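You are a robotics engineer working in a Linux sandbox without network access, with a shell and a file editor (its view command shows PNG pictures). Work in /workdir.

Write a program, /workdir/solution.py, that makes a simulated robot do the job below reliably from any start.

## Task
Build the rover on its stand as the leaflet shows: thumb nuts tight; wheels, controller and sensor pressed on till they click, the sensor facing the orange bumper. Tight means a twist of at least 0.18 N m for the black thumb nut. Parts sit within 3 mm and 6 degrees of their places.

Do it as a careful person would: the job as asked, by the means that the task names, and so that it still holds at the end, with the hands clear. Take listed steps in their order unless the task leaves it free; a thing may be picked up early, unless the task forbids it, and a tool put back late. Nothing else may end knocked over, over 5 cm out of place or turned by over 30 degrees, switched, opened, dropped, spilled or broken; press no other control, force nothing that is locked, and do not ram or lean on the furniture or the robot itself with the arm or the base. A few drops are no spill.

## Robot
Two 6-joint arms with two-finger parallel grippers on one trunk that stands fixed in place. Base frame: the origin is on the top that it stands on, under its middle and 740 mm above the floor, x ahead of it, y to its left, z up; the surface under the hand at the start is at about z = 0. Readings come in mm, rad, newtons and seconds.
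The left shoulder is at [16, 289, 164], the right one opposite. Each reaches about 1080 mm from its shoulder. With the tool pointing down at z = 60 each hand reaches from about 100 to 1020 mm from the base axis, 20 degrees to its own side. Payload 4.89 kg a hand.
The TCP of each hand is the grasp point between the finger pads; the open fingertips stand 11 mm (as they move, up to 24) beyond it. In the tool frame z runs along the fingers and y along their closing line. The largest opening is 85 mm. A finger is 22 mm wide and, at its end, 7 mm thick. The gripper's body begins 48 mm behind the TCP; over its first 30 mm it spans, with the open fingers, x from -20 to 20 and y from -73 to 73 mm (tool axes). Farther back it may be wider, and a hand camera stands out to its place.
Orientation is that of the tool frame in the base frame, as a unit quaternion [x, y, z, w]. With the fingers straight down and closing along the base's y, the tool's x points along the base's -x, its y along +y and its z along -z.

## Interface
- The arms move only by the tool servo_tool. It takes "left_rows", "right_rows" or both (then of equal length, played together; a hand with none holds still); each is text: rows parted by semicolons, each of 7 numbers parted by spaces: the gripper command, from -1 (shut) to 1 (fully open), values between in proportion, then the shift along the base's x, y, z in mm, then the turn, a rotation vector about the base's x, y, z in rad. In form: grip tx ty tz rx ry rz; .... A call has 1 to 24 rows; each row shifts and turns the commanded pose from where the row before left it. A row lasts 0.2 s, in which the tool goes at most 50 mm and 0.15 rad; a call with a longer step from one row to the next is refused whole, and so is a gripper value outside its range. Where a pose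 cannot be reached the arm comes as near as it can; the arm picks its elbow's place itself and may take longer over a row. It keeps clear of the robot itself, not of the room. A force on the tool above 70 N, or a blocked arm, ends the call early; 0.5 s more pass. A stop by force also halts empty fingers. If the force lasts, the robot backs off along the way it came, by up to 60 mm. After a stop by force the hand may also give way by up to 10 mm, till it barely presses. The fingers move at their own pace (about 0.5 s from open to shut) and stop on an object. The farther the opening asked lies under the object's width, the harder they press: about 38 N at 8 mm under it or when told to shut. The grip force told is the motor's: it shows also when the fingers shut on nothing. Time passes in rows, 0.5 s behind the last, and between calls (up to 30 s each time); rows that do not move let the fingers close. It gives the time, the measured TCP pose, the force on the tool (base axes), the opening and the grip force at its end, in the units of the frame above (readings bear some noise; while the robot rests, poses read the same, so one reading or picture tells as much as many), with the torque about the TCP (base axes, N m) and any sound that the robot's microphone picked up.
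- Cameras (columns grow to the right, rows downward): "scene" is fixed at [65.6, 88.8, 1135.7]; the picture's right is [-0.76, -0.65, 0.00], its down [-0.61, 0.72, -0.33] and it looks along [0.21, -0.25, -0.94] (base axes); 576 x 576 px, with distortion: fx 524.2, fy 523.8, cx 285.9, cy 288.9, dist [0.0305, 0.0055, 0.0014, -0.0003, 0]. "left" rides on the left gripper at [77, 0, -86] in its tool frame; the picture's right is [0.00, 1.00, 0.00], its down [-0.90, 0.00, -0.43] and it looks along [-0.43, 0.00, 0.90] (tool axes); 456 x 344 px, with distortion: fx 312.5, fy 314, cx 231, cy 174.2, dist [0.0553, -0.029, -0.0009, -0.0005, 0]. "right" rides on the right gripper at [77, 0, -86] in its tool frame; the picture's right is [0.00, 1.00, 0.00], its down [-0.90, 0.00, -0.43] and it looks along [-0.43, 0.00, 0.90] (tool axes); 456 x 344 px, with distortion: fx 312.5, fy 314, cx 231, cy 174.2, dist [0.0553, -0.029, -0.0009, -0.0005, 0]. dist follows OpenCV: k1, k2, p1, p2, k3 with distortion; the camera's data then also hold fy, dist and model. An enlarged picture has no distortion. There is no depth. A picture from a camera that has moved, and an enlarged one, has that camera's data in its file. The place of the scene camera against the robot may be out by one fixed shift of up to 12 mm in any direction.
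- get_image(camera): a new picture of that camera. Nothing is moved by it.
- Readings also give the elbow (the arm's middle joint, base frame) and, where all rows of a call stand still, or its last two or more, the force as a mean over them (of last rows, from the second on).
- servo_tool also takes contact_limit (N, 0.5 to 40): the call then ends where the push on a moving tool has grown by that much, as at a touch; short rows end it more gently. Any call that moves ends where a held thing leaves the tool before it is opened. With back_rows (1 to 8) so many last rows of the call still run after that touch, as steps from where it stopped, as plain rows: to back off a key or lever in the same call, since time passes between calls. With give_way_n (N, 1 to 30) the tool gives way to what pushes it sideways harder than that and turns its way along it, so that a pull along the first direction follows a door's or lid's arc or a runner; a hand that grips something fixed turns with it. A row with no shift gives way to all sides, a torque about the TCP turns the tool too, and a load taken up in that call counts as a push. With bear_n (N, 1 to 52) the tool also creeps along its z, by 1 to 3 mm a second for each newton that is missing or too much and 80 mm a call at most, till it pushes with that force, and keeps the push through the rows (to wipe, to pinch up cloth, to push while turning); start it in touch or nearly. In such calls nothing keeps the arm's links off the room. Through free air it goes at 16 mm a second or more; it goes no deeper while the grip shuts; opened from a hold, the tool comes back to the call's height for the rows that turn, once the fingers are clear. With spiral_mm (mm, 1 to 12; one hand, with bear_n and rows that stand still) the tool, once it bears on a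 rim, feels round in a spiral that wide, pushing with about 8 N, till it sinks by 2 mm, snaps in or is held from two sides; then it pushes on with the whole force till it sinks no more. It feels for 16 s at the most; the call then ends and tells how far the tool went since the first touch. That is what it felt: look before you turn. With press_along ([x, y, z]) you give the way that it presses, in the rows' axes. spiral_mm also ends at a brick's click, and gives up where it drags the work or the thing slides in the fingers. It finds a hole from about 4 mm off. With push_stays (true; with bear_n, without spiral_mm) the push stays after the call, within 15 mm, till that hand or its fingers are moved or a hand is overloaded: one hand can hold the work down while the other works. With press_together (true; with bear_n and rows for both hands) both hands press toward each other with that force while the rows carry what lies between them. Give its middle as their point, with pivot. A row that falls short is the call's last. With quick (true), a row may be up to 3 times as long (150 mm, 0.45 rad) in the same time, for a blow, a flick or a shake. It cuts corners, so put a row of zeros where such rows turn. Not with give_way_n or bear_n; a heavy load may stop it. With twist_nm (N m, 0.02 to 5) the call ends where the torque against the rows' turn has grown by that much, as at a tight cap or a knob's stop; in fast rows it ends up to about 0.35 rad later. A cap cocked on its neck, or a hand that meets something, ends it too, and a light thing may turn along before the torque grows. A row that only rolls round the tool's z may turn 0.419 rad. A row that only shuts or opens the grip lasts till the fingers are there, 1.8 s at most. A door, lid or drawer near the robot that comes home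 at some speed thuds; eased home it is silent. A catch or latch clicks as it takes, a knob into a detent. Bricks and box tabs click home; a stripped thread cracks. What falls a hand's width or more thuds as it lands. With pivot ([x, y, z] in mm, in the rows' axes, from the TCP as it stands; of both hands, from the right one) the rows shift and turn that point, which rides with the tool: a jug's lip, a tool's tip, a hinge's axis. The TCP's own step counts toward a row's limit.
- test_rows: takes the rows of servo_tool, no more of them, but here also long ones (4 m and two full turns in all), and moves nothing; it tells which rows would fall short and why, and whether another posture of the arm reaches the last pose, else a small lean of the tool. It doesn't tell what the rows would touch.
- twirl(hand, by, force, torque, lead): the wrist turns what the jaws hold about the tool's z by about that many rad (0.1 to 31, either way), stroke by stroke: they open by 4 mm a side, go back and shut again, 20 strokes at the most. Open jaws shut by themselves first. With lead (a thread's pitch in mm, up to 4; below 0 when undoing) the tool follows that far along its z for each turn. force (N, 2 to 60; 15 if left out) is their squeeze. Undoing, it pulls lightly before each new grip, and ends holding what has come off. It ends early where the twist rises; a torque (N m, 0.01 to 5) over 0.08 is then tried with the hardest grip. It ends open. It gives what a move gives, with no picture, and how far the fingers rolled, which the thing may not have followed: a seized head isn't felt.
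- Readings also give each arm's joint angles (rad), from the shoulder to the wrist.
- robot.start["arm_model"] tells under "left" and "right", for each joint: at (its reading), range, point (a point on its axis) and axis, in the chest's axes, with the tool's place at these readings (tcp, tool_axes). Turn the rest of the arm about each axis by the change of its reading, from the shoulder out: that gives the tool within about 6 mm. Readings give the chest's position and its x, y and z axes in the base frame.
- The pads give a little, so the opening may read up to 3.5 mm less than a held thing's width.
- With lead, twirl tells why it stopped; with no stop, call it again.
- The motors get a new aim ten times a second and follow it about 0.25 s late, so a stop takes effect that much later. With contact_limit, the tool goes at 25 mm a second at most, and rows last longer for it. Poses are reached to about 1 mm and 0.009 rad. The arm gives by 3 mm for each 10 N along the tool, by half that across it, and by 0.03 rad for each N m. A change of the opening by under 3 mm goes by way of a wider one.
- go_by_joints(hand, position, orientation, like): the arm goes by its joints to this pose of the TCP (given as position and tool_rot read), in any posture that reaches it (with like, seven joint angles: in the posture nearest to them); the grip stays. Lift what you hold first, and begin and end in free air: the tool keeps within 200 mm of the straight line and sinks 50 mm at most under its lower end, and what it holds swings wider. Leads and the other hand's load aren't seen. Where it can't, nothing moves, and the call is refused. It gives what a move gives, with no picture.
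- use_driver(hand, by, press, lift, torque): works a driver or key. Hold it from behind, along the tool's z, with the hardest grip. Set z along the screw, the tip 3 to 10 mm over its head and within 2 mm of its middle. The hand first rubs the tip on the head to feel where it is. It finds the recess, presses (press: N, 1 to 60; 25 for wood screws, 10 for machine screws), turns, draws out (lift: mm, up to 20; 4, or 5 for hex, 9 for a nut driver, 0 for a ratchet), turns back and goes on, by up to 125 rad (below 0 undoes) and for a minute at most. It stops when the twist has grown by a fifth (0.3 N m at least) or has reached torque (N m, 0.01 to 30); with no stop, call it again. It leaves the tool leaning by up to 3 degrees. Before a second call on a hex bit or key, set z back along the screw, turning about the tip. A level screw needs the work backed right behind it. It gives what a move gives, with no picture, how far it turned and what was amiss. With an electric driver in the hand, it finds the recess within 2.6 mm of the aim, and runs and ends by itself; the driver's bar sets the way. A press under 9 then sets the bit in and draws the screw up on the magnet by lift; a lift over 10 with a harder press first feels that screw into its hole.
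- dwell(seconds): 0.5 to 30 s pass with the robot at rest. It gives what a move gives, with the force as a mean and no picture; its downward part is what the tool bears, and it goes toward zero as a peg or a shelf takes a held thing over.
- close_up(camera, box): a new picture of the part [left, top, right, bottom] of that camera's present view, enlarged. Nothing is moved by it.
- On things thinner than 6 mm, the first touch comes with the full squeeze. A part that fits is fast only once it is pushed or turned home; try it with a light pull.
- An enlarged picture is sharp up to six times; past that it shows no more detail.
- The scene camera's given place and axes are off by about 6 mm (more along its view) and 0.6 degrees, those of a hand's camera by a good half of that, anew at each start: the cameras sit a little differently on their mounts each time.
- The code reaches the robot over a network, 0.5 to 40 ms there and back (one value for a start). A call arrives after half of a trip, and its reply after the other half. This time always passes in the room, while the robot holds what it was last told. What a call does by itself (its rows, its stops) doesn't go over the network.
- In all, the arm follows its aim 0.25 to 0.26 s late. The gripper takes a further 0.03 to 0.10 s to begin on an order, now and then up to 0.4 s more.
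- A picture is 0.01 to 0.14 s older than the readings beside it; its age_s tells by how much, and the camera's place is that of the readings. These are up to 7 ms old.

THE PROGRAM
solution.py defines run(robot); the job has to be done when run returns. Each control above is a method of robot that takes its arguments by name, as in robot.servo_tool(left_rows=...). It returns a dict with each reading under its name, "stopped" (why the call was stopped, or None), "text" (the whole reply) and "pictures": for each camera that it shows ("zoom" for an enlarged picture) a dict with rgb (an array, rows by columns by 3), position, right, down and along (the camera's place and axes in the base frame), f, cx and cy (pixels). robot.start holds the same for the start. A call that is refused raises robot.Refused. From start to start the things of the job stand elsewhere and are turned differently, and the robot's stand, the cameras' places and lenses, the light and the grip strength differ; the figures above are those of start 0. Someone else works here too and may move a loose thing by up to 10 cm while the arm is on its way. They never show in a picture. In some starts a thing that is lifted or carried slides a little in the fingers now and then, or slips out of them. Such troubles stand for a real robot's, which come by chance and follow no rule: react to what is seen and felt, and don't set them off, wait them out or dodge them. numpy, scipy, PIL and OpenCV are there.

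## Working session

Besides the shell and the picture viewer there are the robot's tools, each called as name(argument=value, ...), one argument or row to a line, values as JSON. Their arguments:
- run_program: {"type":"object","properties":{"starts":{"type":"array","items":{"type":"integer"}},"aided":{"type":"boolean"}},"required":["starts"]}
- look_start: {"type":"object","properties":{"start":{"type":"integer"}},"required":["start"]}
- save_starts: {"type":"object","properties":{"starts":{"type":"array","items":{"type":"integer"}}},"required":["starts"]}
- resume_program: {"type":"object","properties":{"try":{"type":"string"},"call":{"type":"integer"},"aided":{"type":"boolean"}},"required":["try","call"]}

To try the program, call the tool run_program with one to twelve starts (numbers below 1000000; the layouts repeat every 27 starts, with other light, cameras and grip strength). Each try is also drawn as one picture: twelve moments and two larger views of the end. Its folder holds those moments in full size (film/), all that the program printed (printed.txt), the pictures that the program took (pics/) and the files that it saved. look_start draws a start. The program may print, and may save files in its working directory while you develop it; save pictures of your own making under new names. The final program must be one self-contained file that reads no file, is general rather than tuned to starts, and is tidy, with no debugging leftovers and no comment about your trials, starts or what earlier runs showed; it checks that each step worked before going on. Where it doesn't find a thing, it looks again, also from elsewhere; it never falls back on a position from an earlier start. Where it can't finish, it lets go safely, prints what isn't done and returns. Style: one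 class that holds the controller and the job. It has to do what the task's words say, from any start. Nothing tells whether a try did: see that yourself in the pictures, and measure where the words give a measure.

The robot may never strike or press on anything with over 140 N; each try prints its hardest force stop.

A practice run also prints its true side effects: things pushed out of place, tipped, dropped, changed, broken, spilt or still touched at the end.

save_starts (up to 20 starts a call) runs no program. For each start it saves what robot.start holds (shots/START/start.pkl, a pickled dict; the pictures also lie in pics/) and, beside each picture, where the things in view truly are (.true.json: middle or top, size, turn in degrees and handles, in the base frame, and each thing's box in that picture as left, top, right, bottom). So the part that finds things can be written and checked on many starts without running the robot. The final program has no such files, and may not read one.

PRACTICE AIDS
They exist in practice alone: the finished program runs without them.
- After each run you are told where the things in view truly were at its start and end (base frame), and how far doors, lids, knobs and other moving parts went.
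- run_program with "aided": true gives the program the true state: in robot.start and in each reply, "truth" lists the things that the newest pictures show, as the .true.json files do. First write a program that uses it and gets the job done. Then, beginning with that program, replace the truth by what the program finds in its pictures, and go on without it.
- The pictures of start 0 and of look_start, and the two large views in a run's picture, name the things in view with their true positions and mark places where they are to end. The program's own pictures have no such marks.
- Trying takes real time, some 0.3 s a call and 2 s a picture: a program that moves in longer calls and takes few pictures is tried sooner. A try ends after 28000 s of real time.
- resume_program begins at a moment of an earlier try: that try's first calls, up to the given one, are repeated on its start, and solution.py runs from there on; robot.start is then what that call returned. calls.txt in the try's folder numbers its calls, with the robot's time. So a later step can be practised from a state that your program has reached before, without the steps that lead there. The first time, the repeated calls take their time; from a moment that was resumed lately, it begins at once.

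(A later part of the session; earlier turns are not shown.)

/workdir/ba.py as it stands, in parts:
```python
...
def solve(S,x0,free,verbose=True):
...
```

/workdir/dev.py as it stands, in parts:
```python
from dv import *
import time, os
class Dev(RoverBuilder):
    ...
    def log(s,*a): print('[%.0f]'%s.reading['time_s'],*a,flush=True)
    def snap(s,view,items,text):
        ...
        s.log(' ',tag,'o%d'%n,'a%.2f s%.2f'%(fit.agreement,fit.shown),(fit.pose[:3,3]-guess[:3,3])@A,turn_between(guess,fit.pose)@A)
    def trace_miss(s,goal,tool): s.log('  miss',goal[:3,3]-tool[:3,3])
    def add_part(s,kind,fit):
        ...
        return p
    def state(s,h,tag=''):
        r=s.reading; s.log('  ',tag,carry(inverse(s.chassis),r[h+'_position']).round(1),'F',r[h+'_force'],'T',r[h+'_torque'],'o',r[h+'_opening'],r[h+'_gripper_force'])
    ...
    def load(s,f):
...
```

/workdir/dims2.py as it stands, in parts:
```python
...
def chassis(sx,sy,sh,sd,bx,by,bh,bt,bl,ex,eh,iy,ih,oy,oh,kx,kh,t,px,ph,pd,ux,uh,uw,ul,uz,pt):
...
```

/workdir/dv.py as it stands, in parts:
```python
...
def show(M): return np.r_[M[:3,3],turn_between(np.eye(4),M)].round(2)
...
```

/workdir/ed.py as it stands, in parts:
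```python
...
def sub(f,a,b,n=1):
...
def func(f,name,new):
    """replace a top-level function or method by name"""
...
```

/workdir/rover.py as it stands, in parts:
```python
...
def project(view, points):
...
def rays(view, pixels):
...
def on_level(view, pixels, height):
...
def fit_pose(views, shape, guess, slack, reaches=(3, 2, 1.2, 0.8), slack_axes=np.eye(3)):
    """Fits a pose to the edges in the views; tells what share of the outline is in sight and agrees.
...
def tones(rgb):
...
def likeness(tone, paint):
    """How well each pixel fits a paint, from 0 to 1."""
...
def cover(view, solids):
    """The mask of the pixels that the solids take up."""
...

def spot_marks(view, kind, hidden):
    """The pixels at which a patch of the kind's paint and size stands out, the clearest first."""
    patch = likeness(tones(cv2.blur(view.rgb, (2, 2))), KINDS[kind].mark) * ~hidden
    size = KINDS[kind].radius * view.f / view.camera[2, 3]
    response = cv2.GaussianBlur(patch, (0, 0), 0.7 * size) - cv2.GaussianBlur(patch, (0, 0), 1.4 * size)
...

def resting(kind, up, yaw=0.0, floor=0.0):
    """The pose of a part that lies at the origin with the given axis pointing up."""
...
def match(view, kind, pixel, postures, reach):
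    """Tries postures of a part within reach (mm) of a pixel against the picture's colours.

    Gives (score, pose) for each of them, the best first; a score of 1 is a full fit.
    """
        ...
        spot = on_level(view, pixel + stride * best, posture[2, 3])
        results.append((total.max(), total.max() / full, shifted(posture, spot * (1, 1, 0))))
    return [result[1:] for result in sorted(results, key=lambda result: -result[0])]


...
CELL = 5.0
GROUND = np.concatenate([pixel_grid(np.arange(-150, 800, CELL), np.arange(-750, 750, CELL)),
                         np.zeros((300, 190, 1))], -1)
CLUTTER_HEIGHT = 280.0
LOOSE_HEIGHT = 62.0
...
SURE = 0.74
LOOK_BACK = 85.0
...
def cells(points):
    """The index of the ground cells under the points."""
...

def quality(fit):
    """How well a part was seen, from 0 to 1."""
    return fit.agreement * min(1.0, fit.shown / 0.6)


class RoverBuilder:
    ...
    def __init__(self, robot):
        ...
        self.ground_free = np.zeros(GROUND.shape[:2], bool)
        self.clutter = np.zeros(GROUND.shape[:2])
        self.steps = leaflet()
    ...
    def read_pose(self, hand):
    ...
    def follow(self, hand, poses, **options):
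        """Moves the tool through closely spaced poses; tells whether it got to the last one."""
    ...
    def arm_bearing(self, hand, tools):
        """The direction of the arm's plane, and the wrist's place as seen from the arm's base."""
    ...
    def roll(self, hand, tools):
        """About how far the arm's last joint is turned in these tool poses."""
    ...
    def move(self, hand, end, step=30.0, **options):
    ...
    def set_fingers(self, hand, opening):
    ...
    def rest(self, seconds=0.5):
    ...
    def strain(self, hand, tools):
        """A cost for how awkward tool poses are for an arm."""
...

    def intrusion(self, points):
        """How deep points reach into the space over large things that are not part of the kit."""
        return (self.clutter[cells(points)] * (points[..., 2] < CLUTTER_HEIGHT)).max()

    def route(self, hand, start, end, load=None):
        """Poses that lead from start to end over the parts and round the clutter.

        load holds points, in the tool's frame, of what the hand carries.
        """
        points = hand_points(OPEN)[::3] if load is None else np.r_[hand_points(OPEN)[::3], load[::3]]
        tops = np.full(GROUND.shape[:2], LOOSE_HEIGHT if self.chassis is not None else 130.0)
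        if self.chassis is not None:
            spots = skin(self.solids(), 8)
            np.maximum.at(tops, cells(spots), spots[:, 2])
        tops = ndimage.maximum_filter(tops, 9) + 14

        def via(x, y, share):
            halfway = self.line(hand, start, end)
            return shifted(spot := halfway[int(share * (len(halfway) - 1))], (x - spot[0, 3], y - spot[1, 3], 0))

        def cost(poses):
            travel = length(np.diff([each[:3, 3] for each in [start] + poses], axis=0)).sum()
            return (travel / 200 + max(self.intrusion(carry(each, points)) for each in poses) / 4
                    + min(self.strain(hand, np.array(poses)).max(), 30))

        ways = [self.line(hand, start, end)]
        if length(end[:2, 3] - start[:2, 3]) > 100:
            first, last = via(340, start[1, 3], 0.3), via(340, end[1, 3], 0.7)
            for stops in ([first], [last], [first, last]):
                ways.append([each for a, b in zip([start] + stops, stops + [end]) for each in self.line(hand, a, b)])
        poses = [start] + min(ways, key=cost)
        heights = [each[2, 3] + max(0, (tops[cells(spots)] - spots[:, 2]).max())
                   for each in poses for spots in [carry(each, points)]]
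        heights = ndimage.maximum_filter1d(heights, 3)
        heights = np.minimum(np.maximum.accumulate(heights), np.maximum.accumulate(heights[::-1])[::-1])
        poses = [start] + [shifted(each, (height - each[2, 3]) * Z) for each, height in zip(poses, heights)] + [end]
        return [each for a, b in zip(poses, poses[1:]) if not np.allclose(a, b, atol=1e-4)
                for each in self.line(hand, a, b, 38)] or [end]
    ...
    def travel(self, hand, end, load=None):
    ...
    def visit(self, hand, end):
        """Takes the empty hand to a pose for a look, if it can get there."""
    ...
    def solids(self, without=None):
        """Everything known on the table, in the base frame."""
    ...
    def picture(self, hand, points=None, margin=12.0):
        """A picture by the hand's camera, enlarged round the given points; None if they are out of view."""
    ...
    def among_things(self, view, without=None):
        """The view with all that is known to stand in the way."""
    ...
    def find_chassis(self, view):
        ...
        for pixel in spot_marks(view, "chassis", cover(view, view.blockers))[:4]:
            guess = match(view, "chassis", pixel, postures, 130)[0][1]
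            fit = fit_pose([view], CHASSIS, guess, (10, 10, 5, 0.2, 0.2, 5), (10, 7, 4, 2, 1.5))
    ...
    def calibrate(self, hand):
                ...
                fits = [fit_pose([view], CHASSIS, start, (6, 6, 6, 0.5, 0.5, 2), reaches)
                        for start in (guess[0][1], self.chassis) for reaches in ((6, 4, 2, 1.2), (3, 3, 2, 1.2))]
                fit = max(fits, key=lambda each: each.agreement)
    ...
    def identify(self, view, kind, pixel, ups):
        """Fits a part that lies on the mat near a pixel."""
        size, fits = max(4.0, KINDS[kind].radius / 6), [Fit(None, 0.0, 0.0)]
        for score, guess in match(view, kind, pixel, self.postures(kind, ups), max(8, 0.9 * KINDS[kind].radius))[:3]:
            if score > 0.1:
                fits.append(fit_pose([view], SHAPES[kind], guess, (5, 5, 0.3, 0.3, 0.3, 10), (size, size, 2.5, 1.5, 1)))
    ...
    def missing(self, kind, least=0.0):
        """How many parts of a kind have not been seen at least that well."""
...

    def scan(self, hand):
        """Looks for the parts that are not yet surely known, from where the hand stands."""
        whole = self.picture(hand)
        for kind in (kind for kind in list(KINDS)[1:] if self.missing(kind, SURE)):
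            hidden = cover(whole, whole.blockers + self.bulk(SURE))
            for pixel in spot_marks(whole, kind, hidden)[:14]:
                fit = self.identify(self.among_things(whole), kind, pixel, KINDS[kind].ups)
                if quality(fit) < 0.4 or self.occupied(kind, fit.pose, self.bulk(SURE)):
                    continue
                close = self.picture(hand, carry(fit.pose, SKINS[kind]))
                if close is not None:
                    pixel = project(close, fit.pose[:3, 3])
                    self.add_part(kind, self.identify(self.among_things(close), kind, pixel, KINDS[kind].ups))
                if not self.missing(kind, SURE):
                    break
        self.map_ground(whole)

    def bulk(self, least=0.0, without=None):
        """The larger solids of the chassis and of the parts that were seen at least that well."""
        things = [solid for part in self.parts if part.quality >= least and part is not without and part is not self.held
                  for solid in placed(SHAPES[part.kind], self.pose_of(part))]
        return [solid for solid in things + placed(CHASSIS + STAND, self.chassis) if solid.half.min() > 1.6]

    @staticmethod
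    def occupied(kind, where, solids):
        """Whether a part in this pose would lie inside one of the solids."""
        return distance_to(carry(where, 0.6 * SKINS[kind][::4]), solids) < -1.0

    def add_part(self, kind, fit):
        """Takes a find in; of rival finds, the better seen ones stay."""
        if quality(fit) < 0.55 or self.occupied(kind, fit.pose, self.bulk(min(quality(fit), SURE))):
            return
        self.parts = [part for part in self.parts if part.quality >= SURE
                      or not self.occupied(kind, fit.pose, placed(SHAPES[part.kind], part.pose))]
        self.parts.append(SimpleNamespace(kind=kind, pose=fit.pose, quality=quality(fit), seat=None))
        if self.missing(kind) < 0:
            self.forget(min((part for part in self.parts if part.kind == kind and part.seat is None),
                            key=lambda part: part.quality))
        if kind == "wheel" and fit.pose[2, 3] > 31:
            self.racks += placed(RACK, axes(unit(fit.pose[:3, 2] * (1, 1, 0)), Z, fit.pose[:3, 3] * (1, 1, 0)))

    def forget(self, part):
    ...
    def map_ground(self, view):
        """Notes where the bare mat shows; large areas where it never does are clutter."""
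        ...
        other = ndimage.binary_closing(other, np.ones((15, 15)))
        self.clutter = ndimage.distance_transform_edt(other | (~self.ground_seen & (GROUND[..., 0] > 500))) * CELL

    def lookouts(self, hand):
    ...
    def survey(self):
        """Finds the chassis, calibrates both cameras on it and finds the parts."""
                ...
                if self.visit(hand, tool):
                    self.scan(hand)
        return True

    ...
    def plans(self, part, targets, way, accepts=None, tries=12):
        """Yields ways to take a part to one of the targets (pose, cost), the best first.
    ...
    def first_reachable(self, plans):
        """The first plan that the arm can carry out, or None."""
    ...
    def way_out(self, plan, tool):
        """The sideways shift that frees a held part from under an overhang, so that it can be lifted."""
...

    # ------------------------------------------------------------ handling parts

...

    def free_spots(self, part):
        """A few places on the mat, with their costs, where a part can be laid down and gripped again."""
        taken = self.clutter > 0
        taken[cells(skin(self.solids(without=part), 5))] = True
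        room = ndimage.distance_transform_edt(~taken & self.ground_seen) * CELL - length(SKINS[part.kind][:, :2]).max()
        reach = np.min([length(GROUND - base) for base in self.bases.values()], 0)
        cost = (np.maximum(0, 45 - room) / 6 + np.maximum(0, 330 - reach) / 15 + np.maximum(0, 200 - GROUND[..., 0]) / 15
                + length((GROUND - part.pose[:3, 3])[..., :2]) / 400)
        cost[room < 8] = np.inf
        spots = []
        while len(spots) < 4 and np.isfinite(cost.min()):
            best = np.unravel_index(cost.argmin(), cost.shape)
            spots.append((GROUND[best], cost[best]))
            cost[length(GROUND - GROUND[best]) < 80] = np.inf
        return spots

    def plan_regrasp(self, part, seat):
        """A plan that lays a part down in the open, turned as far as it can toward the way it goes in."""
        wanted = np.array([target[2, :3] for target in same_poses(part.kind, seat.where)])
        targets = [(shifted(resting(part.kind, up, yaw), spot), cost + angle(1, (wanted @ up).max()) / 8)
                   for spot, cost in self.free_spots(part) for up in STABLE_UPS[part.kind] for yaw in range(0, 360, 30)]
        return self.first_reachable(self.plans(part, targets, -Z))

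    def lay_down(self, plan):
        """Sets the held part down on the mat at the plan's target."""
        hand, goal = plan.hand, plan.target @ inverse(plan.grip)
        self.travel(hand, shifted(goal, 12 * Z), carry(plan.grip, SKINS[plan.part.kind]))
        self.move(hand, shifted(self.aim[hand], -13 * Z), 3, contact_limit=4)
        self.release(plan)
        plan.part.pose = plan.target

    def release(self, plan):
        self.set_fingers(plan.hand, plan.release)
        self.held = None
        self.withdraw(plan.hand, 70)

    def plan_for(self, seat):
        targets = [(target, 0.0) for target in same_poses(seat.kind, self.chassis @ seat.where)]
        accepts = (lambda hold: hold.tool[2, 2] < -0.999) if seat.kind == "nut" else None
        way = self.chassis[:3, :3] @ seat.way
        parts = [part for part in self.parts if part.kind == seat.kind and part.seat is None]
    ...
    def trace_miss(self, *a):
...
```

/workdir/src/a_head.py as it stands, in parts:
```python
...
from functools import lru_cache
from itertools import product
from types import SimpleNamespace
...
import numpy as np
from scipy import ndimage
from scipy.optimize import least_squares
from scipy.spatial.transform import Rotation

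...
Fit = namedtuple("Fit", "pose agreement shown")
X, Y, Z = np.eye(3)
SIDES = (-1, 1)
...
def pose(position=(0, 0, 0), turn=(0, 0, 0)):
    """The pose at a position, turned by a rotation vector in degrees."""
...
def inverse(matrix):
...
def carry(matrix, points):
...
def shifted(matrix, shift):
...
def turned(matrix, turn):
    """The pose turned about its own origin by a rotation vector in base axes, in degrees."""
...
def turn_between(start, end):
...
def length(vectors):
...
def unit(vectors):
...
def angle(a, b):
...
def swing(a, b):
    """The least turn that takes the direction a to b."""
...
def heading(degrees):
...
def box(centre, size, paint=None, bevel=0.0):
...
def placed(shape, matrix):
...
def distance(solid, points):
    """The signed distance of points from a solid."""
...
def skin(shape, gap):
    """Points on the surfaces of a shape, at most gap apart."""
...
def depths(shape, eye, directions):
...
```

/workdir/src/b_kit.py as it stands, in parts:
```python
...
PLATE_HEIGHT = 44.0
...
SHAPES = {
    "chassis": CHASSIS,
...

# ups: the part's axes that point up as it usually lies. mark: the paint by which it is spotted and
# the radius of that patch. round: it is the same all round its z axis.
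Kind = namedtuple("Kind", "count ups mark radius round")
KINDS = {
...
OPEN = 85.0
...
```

```bash
cd /workdir && python3 - <<'E'
from ed import *
sub('src/a_head.py','from scipy import ndimage\n','from scipy import ndimage, sparse\n')
sub('src/a_head.py','from scipy.spatial','from scipy.sparse.csgraph import dijkstra\nfrom scipy.spatial')
f='src/c_vision.py'
sub(f,'''    Gives (score, pose) for each of them, the best first; a score of 1 is a full fit.''','''    Gives for each of them its evidence, the share that this is of a full fit, and its best pose.''')
sub(f,'''        results.append((total.max(), total.max() / full, shifted(posture, spot * (1, 1, 0))))
    return [result[1:] for result in sorted(results, key=lambda result: -result[0])]
''','''        results.append(Match(total.max(), total.max() / full, shifted(posture, spot * (1, 1, 0))))
    return results


def best_matches(view, kind, pixel, postures, reach):
    return sorted(match(view, kind, pixel, postures, reach), key=lambda each: -each.evidence)


def quality(fit):
    """How well a part was seen, from 0 to 1."""
    return fit.agreement * min(1.0, fit.shown / 0.6)


def locate(views, kind, point):
    """Finds a part near a point in several views, whichever way it lies."""
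    def judge(turns, centre, reach):
        postures = [shifted(turn, centre[2] * Z) for turn in turns]
        matches = [match(view, kind, project(view, centre), postures, reach) for view in views]
        ranked = sorted(zip(turns, zip(*matches)), key=lambda pair: -sum(each.evidence for each in pair[1]))
        return [(turn, meeting_point([each.pose[:3, 3] for each in found])) for turn, found in ranked[:40]]

    def meeting_point(seen):
        eyes = np.array([view.camera[:3, 3] for view in views])
        ways = unit(np.array(seen) - eyes)
        across = np.eye(3) - ways[:, :, None] * ways[:, None]
        return np.linalg.solve(across.sum(0) + 1e-3 * np.eye(3), (across @ eyes[..., None]).sum(0)[:, 0] + 1e-3 * point)

    def apart(a, b):
        return angle(a[:3, 2], b[:3, 2]) if KINDS[kind].round else length(turn_between(a, b))

    if KINDS[kind].round:
        ups = [np.roll(heading(tilt), 2) for tilt in range(0, 181, 30)]
    else:
        ups = [unit(np.array(up)) for up in product((-1.0, 0, 1), repeat=3) if 0 < np.count_nonzero(up) < 3]
    leads = []
    for turn, centre in judge([pose(turn=yaw * Z) @ pose(turn=swing(up, Z)) for up in ups
                               for yaw in range(0, 360, 20)], point, 30):
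        if len(leads) < 6 and all(apart(turn, other) > 35 for other, _ in leads):
            leads.append((turn, centre))
    fits = []
    for turn, centre in leads:
        for size in (14, 7):
            nudges = [pose(turn=size * np.array(nudge)) for nudge in product((-1, 0, 1), repeat=3)]
            turn, centre = judge([nudge @ turn for nudge in nudges], centre, 8)[0]
        fits.append(fit_pose(views, SHAPES[kind], shifted(turn, centre), (4, 4, 4, 8, 8, 8), (5, 3, 2, 1.5, 1, 0.8)))
    return max(fits, key=quality)
''')
sub(f,'''def spot_marks(view, kind, hidden):
    """The pixels at which a patch of the kind's paint and size stands out, the clearest first."""
    patch = likeness(tones(cv2.blur(view.rgb, (2, 2))), KINDS[kind].mark) * ~hidden''','''def spot_marks(view, kind, hidden):
    """The pixels at which a patch of the kind's paints and size stands out, the clearest first."""
    tone = tones(cv2.blur(view.rgb, (2, 2)))
    patch = np.max([likeness(tone, paint) for paint in KINDS[kind].marks], 0) * ~hidden''')
sub(f,'KINDS[kind].radius * view.f / view.camera[2, 3]','KINDS[kind].radius * view.f / length(on_level(view, (view.cx, view.cy), 20) - view.camera[:3, 3])')
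sub('src/a_head.py','X, Y, Z = np.eye(3)','Match = namedtuple("Match", "evidence share pose")\nX, Y, Z = np.eye(3)')
s=open('src/b_kit.py').read()
s=re.sub(r'(Kind\(\d, \[[^\]]*\], )("\w+")',r'\1[\2]',s).replace('count ups mark radius','count ups marks radius').replace('["black"], 22','["black", "red"], 24').replace('mark: the paint by','marks: the paints by')
open('src/b_kit.py','w').write(s)
f='src/d_ctrl.py'
sub(f,'''def quality(fit):
    """How well a part was seen, from 0 to 1."""
    return fit.agreement * min(1.0, fit.shown / 0.6)
''','''def cheapest_path(cost, start, end):
    """Closely spaced points on a smooth path over the ground that keeps a map of costs low."""
    cost = cost[::2, ::2]
    ids = np.arange(cost.size).reshape(cost.shape)
    pairs = ((ids[:, :-1], ids[:, 1:], 1), (ids[:-1], ids[1:], 1),
             (ids[:-1, :-1], ids[1:, 1:], 1.41), (ids[1:, :-1], ids[:-1, 1:], 1.41))
    a, b = (np.concatenate([pair[k].ravel() for pair in pairs]) for k in (0, 1))
    lengths = np.concatenate([np.full(pair[0].size, pair[2]) for pair in pairs])
    graph = sparse.coo_matrix((lengths * (cost.flat[a] + cost.flat[b]), (a, b)), (cost.size, cost.size))
    first, last = (ids[tuple(index // 2 for index in cells(point))] for point in (start, end))
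    onward = dijkstra(graph, directed=False, indices=last, return_predecessors=True)[1]
    nodes = [first]
    while nodes[-1] != last:
        nodes.append(onward[nodes[-1]])
    corners = np.array([start, *GROUND[::2, ::2].reshape(-1, 3)[nodes[1:-1]], end]) * (1, 1, 0)
    smooth = ndimage.gaussian_filter1d(np.pad(corners, ((8, 8), (0, 0)), "reflect", reflect_type="odd"), 2, axis=0)
    return resample(smooth[8:-8], np.arange(len(corners)), max(40, len(corners)))


def resample(values, marks, count):
    """The rows of values at count places that are evenly spaced along their rising marks."""
    places = np.linspace(marks[0], marks[-1], count)
    return np.column_stack([np.interp(places, marks, column) for column in values.T])
''')
func(f,'line','''
    def blend(self, hand, start, end, stations, step):
        """Poses through stations (x, y, z and the share of the turn that is done), a row apart each.

        The tool turns the way that the arm's last joint allows.
        """
        (lean0, roll0), (lean1, roll1) = ((swing(-Z, tool[:3, 2]), self.roll(hand, tool)) for tool in (start, end))

        def poses_at(places):
            tools = np.tile(np.eye(4), (len(places), 1, 1))
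            leans = Rotation.from_rotvec(np.radians(lean0 + places[:, 3:] * (lean1 - lean0)))
            tools[:, :3, 3], tools[:, :3, :3] = places[:, :3], leans.as_matrix()
            yaws = roll0 + places[:, 3] * (roll1 - roll0) + self.arm_bearing(hand, tools @ DOWN)[0]
            turns = leans * Rotation.from_rotvec(np.outer(np.radians(yaws), Z))
            tools[:, :3, :3] = turns.as_matrix()
            return tools @ DOWN, np.degrees((turns[1:] * turns[:-1].inv()).magnitude())

        fine = resample(stations, np.arange(len(stations)), 8 * len(stations) + 50)
        effort = np.maximum(length(np.diff(fine[:, :3], axis=0)) / step, poses_at(fine)[1] / 7.8) + 1e-9
        return list(poses_at(resample(fine, np.r_[0, effort.cumsum()], int(effort.sum() + 2)))[0][1:])

    def line(self, hand, start, end, step=30.0):
        return self.blend(hand, start, end, np.array([[*start[:3, 3], 0], [*end[:3, 3], 1]]), step)
''')
func(f,'intrusion','''
    def intrusion(self, points):
        """How deep points reach into the space over large things that are not part of the kit."""
        return (self.clutter[cells(points)] * (points[:, 2] < CLUTTER_HEIGHT)).max(initial=0)
''')
func(f,'route','''
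    def route(self, hand, start, end, load=None):
        """Poses that lead from start to end, over the parts and round the clutter.

        load holds points, in the tool's frame, of what the hand carries. A load goes slowly and
        low, and over bare mat where it can.
        """
        empty = load is None
        tops = np.full(GROUND.shape[:2], 0.0 if not empty else LOOSE_HEIGHT if self.chassis is not None else 130.0)
        if self.chassis is not None:
            spots = skin(self.solids(), 5)
            np.maximum.at(tops, cells(spots), spots[:, 2])
        size = 0 if empty else length(load[:, :2]).max()
        awkward = (np.maximum(0, 310 - length(GROUND - self.bases[hand])) / 12 + np.maximum(0, 220 - length(GROUND)) / 12
                   + np.maximum(0, self.clutter + max(size, 90) + 15) / 15 * (min(start[2, 3], end[2, 3]) < 300))
        if not empty:
            awkward += ndimage.maximum_filter(tops, int(2 * (size + 15) / CELL)) / 14
        path = cheapest_path(1 + awkward, start[:3, 3], end[:3, 3])
        freedom = np.cumsum(1 / (0.3 + awkward[cells(path)]) ** 2)
        share = (freedom - freedom[0]) / (freedom[-1] - freedom[0])
        path[:, 2] = np.linspace(start[2, 3], end[2, 3], len(path)) if empty else 0
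        points = hand_points(OPEN if empty else round(self.opening[hand] + 12))[::3]
        points = points if empty else np.r_[points, load[::2]]
        tops = ndimage.maximum_filter(tops, 7) + 11
        turns = [start] + self.blend(hand, start, end, np.c_[path, share], 8)
        lifts = [max(0, (tops[cells(spots)] - spots[:, 2]).max()) for spots in (carry(tool, points) for tool in turns)]
        places = np.array([tool[:3, 3] for tool in turns])
        nearest = length(path[:, None, :2] - places[None, :, :2])
        heights = (places[:, 2] + lifts - np.maximum(nearest - 8, 0))[:, 1:].max(1)
        path[:, 2] = np.maximum(path[:, 2], heights)
        stations = np.r_[[[*start[:3, 3], 0]], np.c_[path, share], [[*end[:3, 3], 1]]]
        return self.blend(hand, start, end, stations, 38 if empty else 22)
''')
sub(f,'self.clutter = np.zeros(GROUND.shape[:2])','self.clutter = np.full(GROUND.shape[:2], -np.inf)')
sub(f,'self.clutter[cells(points)] * (points[:, 2] < CLUTTER_HEIGHT)).max(initial=0)','self.clutter[cells(points[points[:, 2] < CLUTTER_HEIGHT])]).max(initial=0)')
sub(f,'''        self.clutter = ndimage.distance_transform_edt(other | (~self.ground_seen & (GROUND[..., 0] > 500))) * CELL''','''        other |= ~self.ground_seen & (GROUND[..., 0] > 500)
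        self.clutter = CELL * (ndimage.distance_transform_edt(other) - ndimage.distance_transform_edt(~other))''')
sub(f,'guess = match(view, "chassis", pixel, postures, 130)[0][1]','guess = best_matches(view, "chassis", pixel, postures, 130)[0].pose')
sub(f,'guess[0][1], self.chassis','guess[0].pose, self.chassis')
sub(f,'''        for score, guess in match(view, kind, pixel, self.postures(kind, ups), max(8, 0.9 * KINDS[kind].radius))[:3]:
            if score > 0.1:''','''        for _, share, guess in best_matches(view, kind, pixel, self.postures(kind, ups), max(8, 0.9 * KINDS[kind].radius))[:3]:
            if share > 0.1:''')
func(f,'scan','''
    def scan(self, hand):
        """Looks for parts that lie as usual and are not yet surely known, from where the hand stands."""
        whole = self.picture(hand)
        for kind in (kind for kind in list(KINDS)[1:] if self.missing(kind, SURE)):
            hidden = cover(whole, whole.blockers + self.bulk(SURE))
            for pixel in spot_marks(whole, kind, hidden)[:14]:
                fit = self.identify(self.among_things(whole), kind, pixel, KINDS[kind].ups)
                if quality(fit) < 0.4 or self.occupied(kind, fit.pose, self.bulk(SURE)):
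                    continue
                close = self.picture(hand, carry(fit.pose, SKINS[kind]))
                if close is not None:
                    pixel = project(close, fit.pose[:3, 3])
                    self.add_part(kind, self.identify(self.among_things(close), kind, pixel, KINDS[kind].ups))
                if not self.missing(kind, SURE):
                    break
        return whole

    def suspects(self, view, kind):
        """The points at which a view shows a kind's paints where nothing known has them."""
        alike = set(KINDS[kind].marks) | ({"plate", None} if "black" in KINDS[kind].marks else set())
        known = [solid for solid in self.solids() if solid.paint in alike and solid.half.max() > 3]
        pixels = spot_marks(view, kind, cover(view, view.blockers + known))[:20]
        if not len(pixels):
            return []
        eye, ways = view.camera[:3, 3], rays(view, pixels)
        reach = np.minimum(depths(self.bulk(), eye, ways).min(0), eye[2] / np.maximum(-ways[:, 2], 1e-3))
        points = eye + ways * (reach - 14)[:, None]
        return [point for point in points if self.clutter[cells(point)] < 0 and length(point[:2]) > 75
                and min(length((point - base)[:2]) for base in self.bases.values()) > 85]

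    def look_round(self, point, reach):
        """Yields the hand each time that its camera looks at a point from another side."""
        sides = [(hand, yaw, pitch, aimed(point, reach, yaw, pitch))
                 for hand in HANDS for yaw in range(0, 360, 30) for pitch in (-15, 0, 25, 50)]
        costs = np.array([self.strain(hand, tool) - 0.02 * abs(pitch) + 0.01 * length(turn_between(self.aim[hand], tool))
                          + self.intrusion(carry(tool, hand_points(OPEN))) / 8 + 2 * (hand in self.parked)
                          + self.in_shadow(tool, point) for hand, _, pitch, tool in sides])
        looks = np.array([(tool @ CAMERA_MOUNT)[:3, 2] for *_, tool in sides])
        for _ in range(10):
            best = costs.argmin()
            hand, tool = sides[best][0], sides[best][3]
            costs += 6 * (looks @ looks[best] > np.cos(np.radians(24)))
            costs[best] = np.inf
            if self.visit(hand, tool):
                costs += [0 if other == hand else 3 for other, *_ in sides]
                yield hand

    def in_shadow(self, tool, point):
        """A cost for known things that hide a point from the camera."""
        eye = carry(tool, CAMERA_MOUNT[:3, 3])
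        sight = point + 8 * np.array(ALL_AXES) - eye
        return 8 * (depths(self.bulk(), eye, unit(sight)).min(0) < length(sight) - 12).mean()

    def examine(self, kind, point):
        """Looks closely at a point from three sides for a part in any pose."""
        views, size = [], length(SKINS[kind]).max()
        for hand in self.look_round(point, 190 + size):
            self.rest()
            view = self.picture(hand, point + size * np.array(ALL_AXES), 22)
            views += [self.among_things(view)] if view else []
            if len(views) == 3:
                break
        if len(views) > 1:
            fit = locate(views, kind, point)
            self.trace_locate(views, kind, fit)
            self.add_part(kind, fit)

    def search(self, kind, near=None):
        """Looks for a part that has fallen or was moved: round a point first, and then everywhere."""
        def stations():
            if near is not None:
                yield from islice(self.look_round(near * (1, 1, 0) + 20 * Z, 330), 3)
            for hand in sorted(HANDS, key=lambda name: name in self.parked):
                yield from (hand for tool in self.lookouts(hand) if self.visit(hand, tool))
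            yield from islice(self.look_round(self.chassis[:3, 3], 300), 6)

        tried, wanted = [], self.missing(kind) - 1
        for hand in stations():
            whole = self.scan(hand)
            points = self.suspects(whole, kind)
            if near is not None:
                points.sort(key=lambda point: length(point - near))
            for point in points[:2]:
                if self.missing(kind) > wanted and all(length(point - other) > 20 for other in tried):
                    tried.append(point)
                    self.examine(kind, point)
            if self.missing(kind) <= wanted:
                return True
        return False
''')
sub(f,'''                    self.scan(hand)
        return True''','''                    self.map_ground(self.scan(hand))
        return True''')
sub('src/a_head.py','import product','import islice, product')
sub('dev.py','    def trace_miss(s,goal,tool): s.log(\'  miss\',goal[:3,3]-tool[:3,3])','''    def trace_miss(s,goal,tool): pass
    def trace_locate(s,views,kind,fit):
        n=[s.snap(v,[(SHAPES[kind],fit.pose)],'locate') for v in views]; s.log('  locate',kind,'o%d'%n[0],show(fit.pose),'up',fit.pose[2,:3],'a%.2f s%.2f'%fit[1:])
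        pickle.dump((views,kind,fit),open('loc%d.pkl'%n[0],'wb'))
    def search(s,kind,near=None):
        s.log('SEARCH',kind,near); return super().search(kind,near)
    def fill(s,seat):
        r=super().fill(seat); s.log('DONE' if r else 'FAILED',seat.name); return r''')
sub('dev.py','''from dv import *''','''from dv import *
from rover import *''')
f='src/e_job.py'
s=open(f).read(); open(f,'w').write(s[:s.index('    # ------------------------------------------------------------ handling parts')].rstrip()+'''

    def free_spots(self, part):
        """A few places on the mat, with their costs, where a part can be laid down and gripped again."""
        taken = (self.clutter > 0) | ~self.ground_seen
        taken[cells(skin(self.solids(without=part), 5))] = True
        taken |= distance(placed([box((0, 0, -PLATE_HEIGHT), (220, 190, 9))], self.chassis)[0], GROUND) < 0
        room = ndimage.distance_transform_edt(~taken) * CELL - length(SKINS[part.kind][:, :2]).max()
        reach = np.min([length(GROUND - base) for base in self.bases.values()], 0)
        cost = (np.maximum(0, 45 - room) / 6 + np.maximum(0, 330 - reach) / 15 + np.maximum(0, 200 - GROUND[..., 0]) / 15
                + length((GROUND - part.pose[:3, 3])[..., :2]) / 400)
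        cost[room < 8] = np.inf
        spots = []
        while len(spots) < 4 and np.isfinite(cost.min()):
            best = np.unravel_index(cost.argmin(), cost.shape)
            spots.append((GROUND[best], cost[best]))
            cost[length(GROUND - GROUND[best]) < 80] = np.inf
        return spots

    def plan_regrasp(self, part, seat):
        """A plan that lays a part down in the open, turned as far as it can toward the way it goes in."""
        targets = [(shifted(resting(part.kind, up, yaw), spot), cost + self.off_upright(up, seat) / 8)
                   for spot, cost in self.free_spots(part) for up in STABLE_UPS[part.kind] for yaw in range(0, 360, 30)]
        return self.first_reachable(self.plans(part, targets, -Z))

    @staticmethod
    def off_upright(up, seat):
        """How far a part with this axis pointing up has to be tipped to go into the seat."""
        return min(angle(up, target[2, :3]) for target in same_poses(seat.kind, seat.where))

    def loose(self, kind):
        return [part for part in self.parts if part.kind == kind and part.seat is None]

    def plan_mounting(self, seat):
        """A plan that takes one of the loose parts straight to the seat, or None."""
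        targets = [(target, 0.0) for target in same_poses(seat.kind, self.chassis @ seat.where)]
        accepts = (lambda hold: hold.tool[2, 2] < -0.999) if seat.kind == "nut" else None
        way = self.chassis[:3, :3] @ seat.way
        options = [next(self.plans(part, targets, way, accepts), None) for part in self.loose(seat.kind)]
        for option in sorted(filter(None, options), key=lambda plan: plan.cost):
            plan = self.first_reachable(self.plans(option.part, targets, way, accepts))
            if plan:
                return plan
        return None

    def in_the_way(self, seat):
        """A loose part that would hinder the seat's part, or be hard to reach once that is on."""
        where = self.chassis @ seat.where
        space = [solid for out in (0, 12) for solid in placed(SHAPES[seat.kind], where @ pose(-out * seat.way @ seat.where[:3, :3]))]
        for part in self.parts:
            points = carry(part.pose, SKINS[part.kind])
            on_chassis = part.pose[2, 3] > PLATE_HEIGHT and length(part.pose[:2, 3] - self.chassis[:2, 3]) < 125
            if part.seat is None and part.kind != seat.kind and (on_chassis or any(
                    distance_to(points + rise * Z, space) < 7.9 for rise in (0, 15, 30) if seat.kind == "wheel")):
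                return part
        return None

    # ------------------------------------------------------------ handling parts

    def sight(self, hand, part):
        """Measures a loose part anew; tells whether it still lies about where it did."""
        view = self.picture(hand, carry(part.pose, SKINS[part.kind]))
        if view is None:
            return False
        view = self.among_things(view, part)
        fit = max((fit_pose([view], SHAPES[part.kind], part.pose, (4, 4, 0.1, 0.1, 0.1, 4), reaches)
                   for reaches in ((5, 3, 1.5, 0.8), (2, 1.5, 0.8))), key=quality)
        self.trace("sight", view, part.kind, fit, part.pose)
        if fit.agreement < 0.62 or fit.shown < 0.25:
            return False
        if KINDS[part.kind].round:
            fit = fit._replace(pose=shifted(part.pose, fit.pose[:3, 3] - part.pose[:3, 3]))
            fit = fit._replace(pose=turned(fit.pose, swing(part.pose[:3, 2], fit.pose[:3, 2])))
        part.pose = fit.pose
        return True

    def lose(self, hand, part, near):
        """Gives a part up as lost, takes the hand out of the way and looks for the part again."""
        self.held = None
        self.forget(part)
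        self.move(hand, shifted(self.aim[hand], 50 * Z), 15)
        self.search(part.kind, near)

    def holds(self, plan):
        """Whether the fingers are still as far apart as the part is wide; if not, it is looked for."""
        if abs(self.reading[f"{plan.hand}_opening"] - plan.width + 1) < 3 and "left the tool" not in str(self.reading["stopped"]):
            return True
        self.lose(plan.hand, plan.part, carry(self.aim[plan.hand], plan.grip[:3, 3]))
        return False

    def pick(self, plan):
        """Grips the plan's part and lifts it; tells whether the hand then holds it."""
        hand, part = plan.hand, plan.part
        self.opening[hand] = OPEN
        if not self.travel(hand, backed(part.pose @ plan.hold, LOOK_BACK)):
            return False
        self.rest()
        if not self.sight(hand, part):
            self.lose(hand, part, part.pose[:3, 3])
            return False
        tool = part.pose @ plan.hold
        self.opening[hand] = plan.opening
        near = backed(tool, 45)
        arrived = self.follow(hand, self.line(hand, self.aim[hand], near, 15) + [near])
        if arrived and self.move(hand, tool, 5, contact_limit=10):
            tool = self.settle(hand, tool, tool[:3, 2], 1.2)
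            arrived = abs(self.set_fingers(hand, max(plan.width - 12, 0)) - plan.width + 1) < 3
            if not arrived:
                self.set_fingers(hand, plan.opening)
        else:
            arrived = False
        if not arrived:
            self.withdraw(hand, 50)
            self.lose(hand, part, part.pose[:3, 3])
            return False
        grip = inverse(tool) @ part.pose
        plan.grip = shifted(grip, (inverse(plan.hold) - grip)[1, 3] * Y)
        shift = self.way_out(plan, tool)
        self.held = part
        if shift.any():
            self.move(hand, shifted(self.aim[hand], 3 * Z), 3)
            self.move(hand, shifted(self.aim[hand], shift), 5, contact_limit=10)
        return self.holds(plan)

    def withdraw(self, hand, by):
        self.move(hand, backed(self.aim[hand], by), 15)

    def release(self, plan):
        self.set_fingers(plan.hand, plan.release)
        self.held = None
        self.withdraw(plan.hand, 70)

    def settle(self, hand, goal, way, tolerance):
        """Nudges the tool till it truly stands on the line along way through the goal; gives its pose."""
        for attempt in range(4):
            tool = self.picture(hand, carry(goal, [(-20, -20, 20), (20, 20, 20)])).tool
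            miss, twist = goal[:3, 3] - tool[:3, 3], turn_between(tool, goal)
            on_line = length(np.cross(miss, way)) < tolerance + 0.1 * attempt
            if attempt == 3 or length(miss) > 8 or (on_line and length(miss) < 1.2 and length(twist) < 0.3):
                return tool
            gain = 1.0 if length(miss) > 1.5 else 0.6
            self.move(hand, shifted(turned(self.aim[hand], twist * (length(twist) > 0.2)), gain * miss))
            self.rest()

    def check_chassis(self, hand):
        """Measures the chassis anew, as it has some play on its stand."""
        view = self.picture(hand)
        if self.held is not None:
            view = view._replace(blockers=view.blockers + placed(SHAPES[self.held.kind], self.held.pose))
        shape = CHASSIS + [solid for part in self.parts if part.seat is not None
                           for solid in placed(SHAPES[part.kind], part.seat.where)]
        self.chassis = self.chassis_by_hand[hand]
        fit = fit_pose([view], shape, self.chassis, (0.3, 0.3, 0.02, 0.01, 0.01, 0.1), (2, 1.2, 0.8))
        self.trace("chassis", view, shape, fit, self.chassis)
        if fit.agreement > 0.5:
            self.chassis = turned(fit.pose, swing(fit.pose[:3, 2], Z))

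    def check_grip(self, plan):
        """Measures how the part sits in the fingers, where it may have slid; tells whether that is sure."""
        kind = plan.part.kind
        view = self.picture(plan.hand, carry(self.aim[plan.hand] @ plan.grip, SKINS[kind]), 8)
        guess, tool_axes = view.tool @ plan.grip, view.tool[:3, :3]
        fit = fit_pose([view], SHAPES[kind], guess, (0.3, 0.4, 0.1, 0.1, 0.3, 0.3), (1.5, 1, 0.8), tool_axes)
        for shift, turn in product((0 * Z, 3 * Z, 4 * X, -4 * X), (0, -7, 7)):
            if fit.agreement > 0.85:
                break
            start = view.tool @ pose(shift + 12 * Z, turn * Y) @ pose(-12 * Z) @ plan.grip
            rival = fit_pose([view], SHAPES[kind], start, (3, 0.4, 3, 0.2, 6, 0.3), (4, 2.5, 1.5, 1, 0.8), tool_axes)
            if rival.agreement > fit.agreement + 0.08 and rival.shown > 0.7 * fit.shown:
                fit = rival
        self.trace("grip", view, kind, fit, guess)
        if fit.agreement < 0.55:
            return False
        plan.part.pose, plan.grip = fit.pose, inverse(view.tool) @ fit.pose
        return True

    def bring(self, plan, target):
        """Carries the held part to a pose; tells whether it is still held there."""
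        for _ in range(2):
            if self.travel(plan.hand, target @ inverse(plan.grip), carry(plan.grip, SKINS[plan.part.kind])):
                self.rest()
                break
            if not self.holds(plan):
                return False
        return self.holds(plan)

    def lay_down(self, plan):
        """Sets the held part down on the mat at the plan's target."""
        hand = plan.hand
        if not self.bring(plan, shifted(plan.target, 10 * Z)):
            return
        self.check_grip(plan)
        above = shifted(plan.target, 6 * Z) @ inverse(plan.grip)
        if self.move(hand, above, 4, contact_limit=4):
            self.move(hand, shifted(above, -8 * Z), 2, contact_limit=3)
        self.release(plan)
        plan.part.pose = plan.target

    def put_back(self, plan, seat):
        """Lays the held part down on the mat, so that it can be gripped anew."""
        kind, hand = plan.part.kind, plan.hand
        up = max(STABLE_UPS[kind], key=lambda axis: axis @ plan.target[2, :3])
        upright = turned(plan.target, swing(plan.target[:3, :3] @ up, Z))
        upright[:3, 3] = resting(kind, up)[:3, 3]
        targets = [(shifted(turned(upright, yaw * Z), spot), cost + abs(yaw) / 90)
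                   for spot, cost in self.free_spots(plan.part) for yaw in range(-90, 91, 45)]
        plan.target = min(targets, key=lambda each: each[1] + self.strain(hand, each[0] @ inverse(plan.grip)))[0]
        self.lay_down(plan)

    # ------------------------------------------------------------ mounting parts

    def mount(self, plan, seat):
        """Takes the held part to its seat and fits it there; tells whether it then sits right."""
        hand, where = plan.hand, inverse(self.chassis) @ plan.target

        def before_seat(gap):
            return shifted(self.chassis @ where, -gap * plan.way)

        if not self.bring(plan, before_seat(seat.entry + 10)):
            return False
        for _ in range(3):
            if not self.check_grip(plan):
                break
            self.check_chassis(hand)
            ready = before_seat(seat.entry + 2.5) @ inverse(plan.grip)
            self.move(hand, ready, 4)
            self.rest()
            self.settle(hand, ready, plan.way, 0.45)
            if not self.holds(plan):
                return False
            seated = before_seat(0) @ inverse(plan.grip)
            if self.fit_in(plan, seat, seated):
                return self.finish(plan, seat)
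            if not self.holds(plan):
                return False
            self.move(hand, shifted(self.aim[hand], -(seat.entry + 10 - self.gap(plan, seated)) * plan.way), 4)
            if not self.holds(plan):
                return False
        self.put_back(plan, seat)
        return False

    def gap(self, plan, seated):
        """How far the tool still is from the pose at which its part is seated."""
        return (seated[:3, 3] - self.read_pose(plan.hand)[:3, 3]) @ plan.way

    def fit_in(self, plan, seat, seated):
        """Lowers the held part into its seat, feeling for the way if it lands on a rim."""
        hand = plan.hand
        self.move(hand, shifted(self.aim[hand], (seat.entry + 5.5) * plan.way), 3, contact_limit=12)
        self.trace_state(plan, "in", seated)
        if self.gap(plan, seated) > 2.5 and "left the tool" not in str(self.reading["stopped"]):
            self.follow(hand, [self.aim[hand]], bear_n=12, spiral_mm=4, press_along=list(plan.way))
            self.trace_state(plan, "spiral", seated)
        return self.gap(plan, seated) < 2.5

    def finish(self, plan, seat):
        """Lets go of a fitted part and checks by eye that it sits in its place."""
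        hand, part = plan.hand, plan.part
        self.release(plan)
        self.set_fingers(hand, OPEN)
        where = self.chassis @ seat.where
        view = self.among_things(self.picture(hand, carry(where, SKINS[seat.kind])), part)
        fit = fit_pose([view], SHAPES[seat.kind], where, (1, 1, 0.5, 1, 1, 1))
        self.trace("seat", view, seat.kind, fit, where)
        if fit.agreement < 0.55 or length(fit.pose[:3, 3] - where[:3, 3]) > 2.5:
            self.lose(hand, part, where[:3, 3])
            return False
        part.seat, part.quality, seat.part = seat, 1.0, part
        return True

    def fill(self, seat):
        """Gets a part into the seat, whatever it takes; tells whether that worked."""
        for _ in range(12):
            if not self.loose(seat.kind) and not self.search(seat.kind):
                return False
            hindrance = self.in_the_way(seat)
            plan = None if hindrance else self.plan_mounting(seat)
            if plan:
                if self.pick(plan) and self.mount(plan, seat):
                    return True
                continue
            parts = [hindrance] if hindrance else sorted(
                self.loose(seat.kind), key=lambda part: self.off_upright(part.pose[2, :3], seat))
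            for part in parts:
                goal = seat if part.kind == seat.kind else next(
                    other for step in self.steps for other in step if other.kind == part.kind and other.part is None)
                plan = self.plan_regrasp(part, goal)
                if plan:
                    break
            else:
                return False
            if self.pick(plan):
                self.lay_down(plan)
        return False

    def trace(self, *a):
        pass

    trace_locate = trace_state = trace
''')
sub('dev.py','    def state(s','''    def trace_state(s,plan,tag,seated): s.state(plan.hand,'%s gap %.1f'%(tag,s.gap(plan,seated)))
    def state(s''')
E
./build.sh; cat > t8.py <<'E'
from dev import *
b=Dev.__new__(Dev); b.load('runs/015_start1/survey.pkl'); b.clutter=np.where(b.clutter>0,b.clutter,-5*ndimage.distance_transform_edt(b.clutter<=0))
im=np.zeros(GROUND.shape[:2]+(3,),np.uint8); im[b.clutter>0]=(0,0,120); im[cells(skin(b.solids(),4))]=(120,120,120); im=cv2.resize(im,None,fx=3,fy=3,interpolation=0)
for seat in [b.steps[0][0]]+b.steps[1][:2]+b.steps[2][::3]+b.steps[3]+b.steps[5][:1]:
    for part in b.loose(seat.kind):
        t=time.time(); p=next(b.plans(part,[(x,0) for x in same_poses(seat.kind,b.chassis@seat.where)],seat.way),None); t1=time.time()
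        if not p: continue
        a,c=part.pose@p.hold,shifted(p.target@p.hold,-(seat.entry+10)*seat.way); b.held=part; b.opening[p.hand]=p.width-12
        r=b.route(p.hand,a,c,carry(inverse(p.hold),SKINS[part.kind])); b.held=None
        P=np.array([x[:3,3] for x in [a]+r]); print(part.kind,p.hand,'%.1f %.2f %.2f'%(p.cost,t1-t,time.time()-t1),len(r),max(length(turn_between(x,y)) for x,y in zip([a]+r,r)).round(1),length(np.diff(P,axis=0)).max().round(),abs(r[-1]-c).max().round(4),P[::2,2].round().astype(int).tolist())
        cv2.polylines(im,[((P[:,:2]+(150,750))/5*3).astype(np.int32)],False,(0,255,255),1)
cv2.imwrite('tmp/a.png',im.transpose(1,0,2)[100:])
E
python3 t8.py
```

```text
battery right 1.7 0.06 0.03 12 2.2 21.0 0.0 [26, 65, 65, 81, 94, 94, 87]
motor right 3.0 0.17 0.02 7 4.1 21.0 0.0 [31, 73, 99, 118]
motor right 1.1 0.02 0.03 24 7.6 21.0 0.0 [29, 50, 59, 60, 69, 82, 93, 97, 97, 97, 103, 116, 96]
motor right 0.8 0.02 0.02 8 1.2 22.0 0.0 [29, 66, 92, 108, 96]
motor right 2.8 0.02 0.03 23 7.6 21.0 0.0 [28, 52, 53, 55, 63, 73, 80, 85, 90, 91, 93, 111]
spacer left 2.3 0.91 0.03 22 3.6 21.0 0.0 [37, 67, 54, 55, 67, 57, 69, 84, 106, 120, 121, 123]
spacer left 3.6 0.71 0.03 26 7.6 21.0 0.0 [36, 47, 58, 68, 69, 68, 71, 79, 86, 94, 105, 120, 123, 122]
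spacer left 2.3 0.73 0.02 22 4.2 21.0 0.0 [37, 48, 48, 52, 67, 57, 57, 86, 106, 124, 122, 123]
spacer right 3.4 0.62 0.02 14 7.8 22.0 0.0 [36, 48, 70, 93, 102, 105, 115, 122]
spacer left 0.5 0.16 0.02 11 1.8 21.0 0.0 [29, 54, 53, 74, 98, 116]
spacer left 2.4 0.31 0.02 24 7.6 22.0 0.0 [29, 40, 52, 61, 62, 62, 58, 52, 60, 73, 94, 113, 115]
spacer left 0.5 0.16 0.02 20 3.1 21.0 0.0 [29, 40, 40, 42, 63, 58, 56, 58, 88, 110, 115]
spacer right 2.1 0.28 0.02 27 7.7 22.0 0.0 [29, 40, 47, 54, 60, 67, 86, 92, 96, 97, 86, 77, 97, 116]
deck right 0.1 0.02 0.03 18 3.0 22.0 0.0 [37, 49, 60, 67, 98, 105, 121, 125, 125, 123]
wheel left 2.3 0.07 0.02 31 7.7 22.0 0.0 [41, 58, 63, 59, 46, 46, 60, 65, 65, 72, 99, 103, 99, 108, 101, 84]
wheel left 1.8 0.05 0.03 22 7.0 22.0 0.0 [46, 63, 71, 73, 69, 88, 105, 108, 108, 108, 106, 67]
wheel right 1.5 0.03 0.02 17 6.8 21.0 0.0 [41, 58, 53, 46, 51, 64, 64, 68, 80]
wheel right 1.7 0.04 0.02 24 5.8 21.0 0.0 [46, 63, 59, 55, 51, 53, 55, 52, 66, 69, 73, 76, 67]
```

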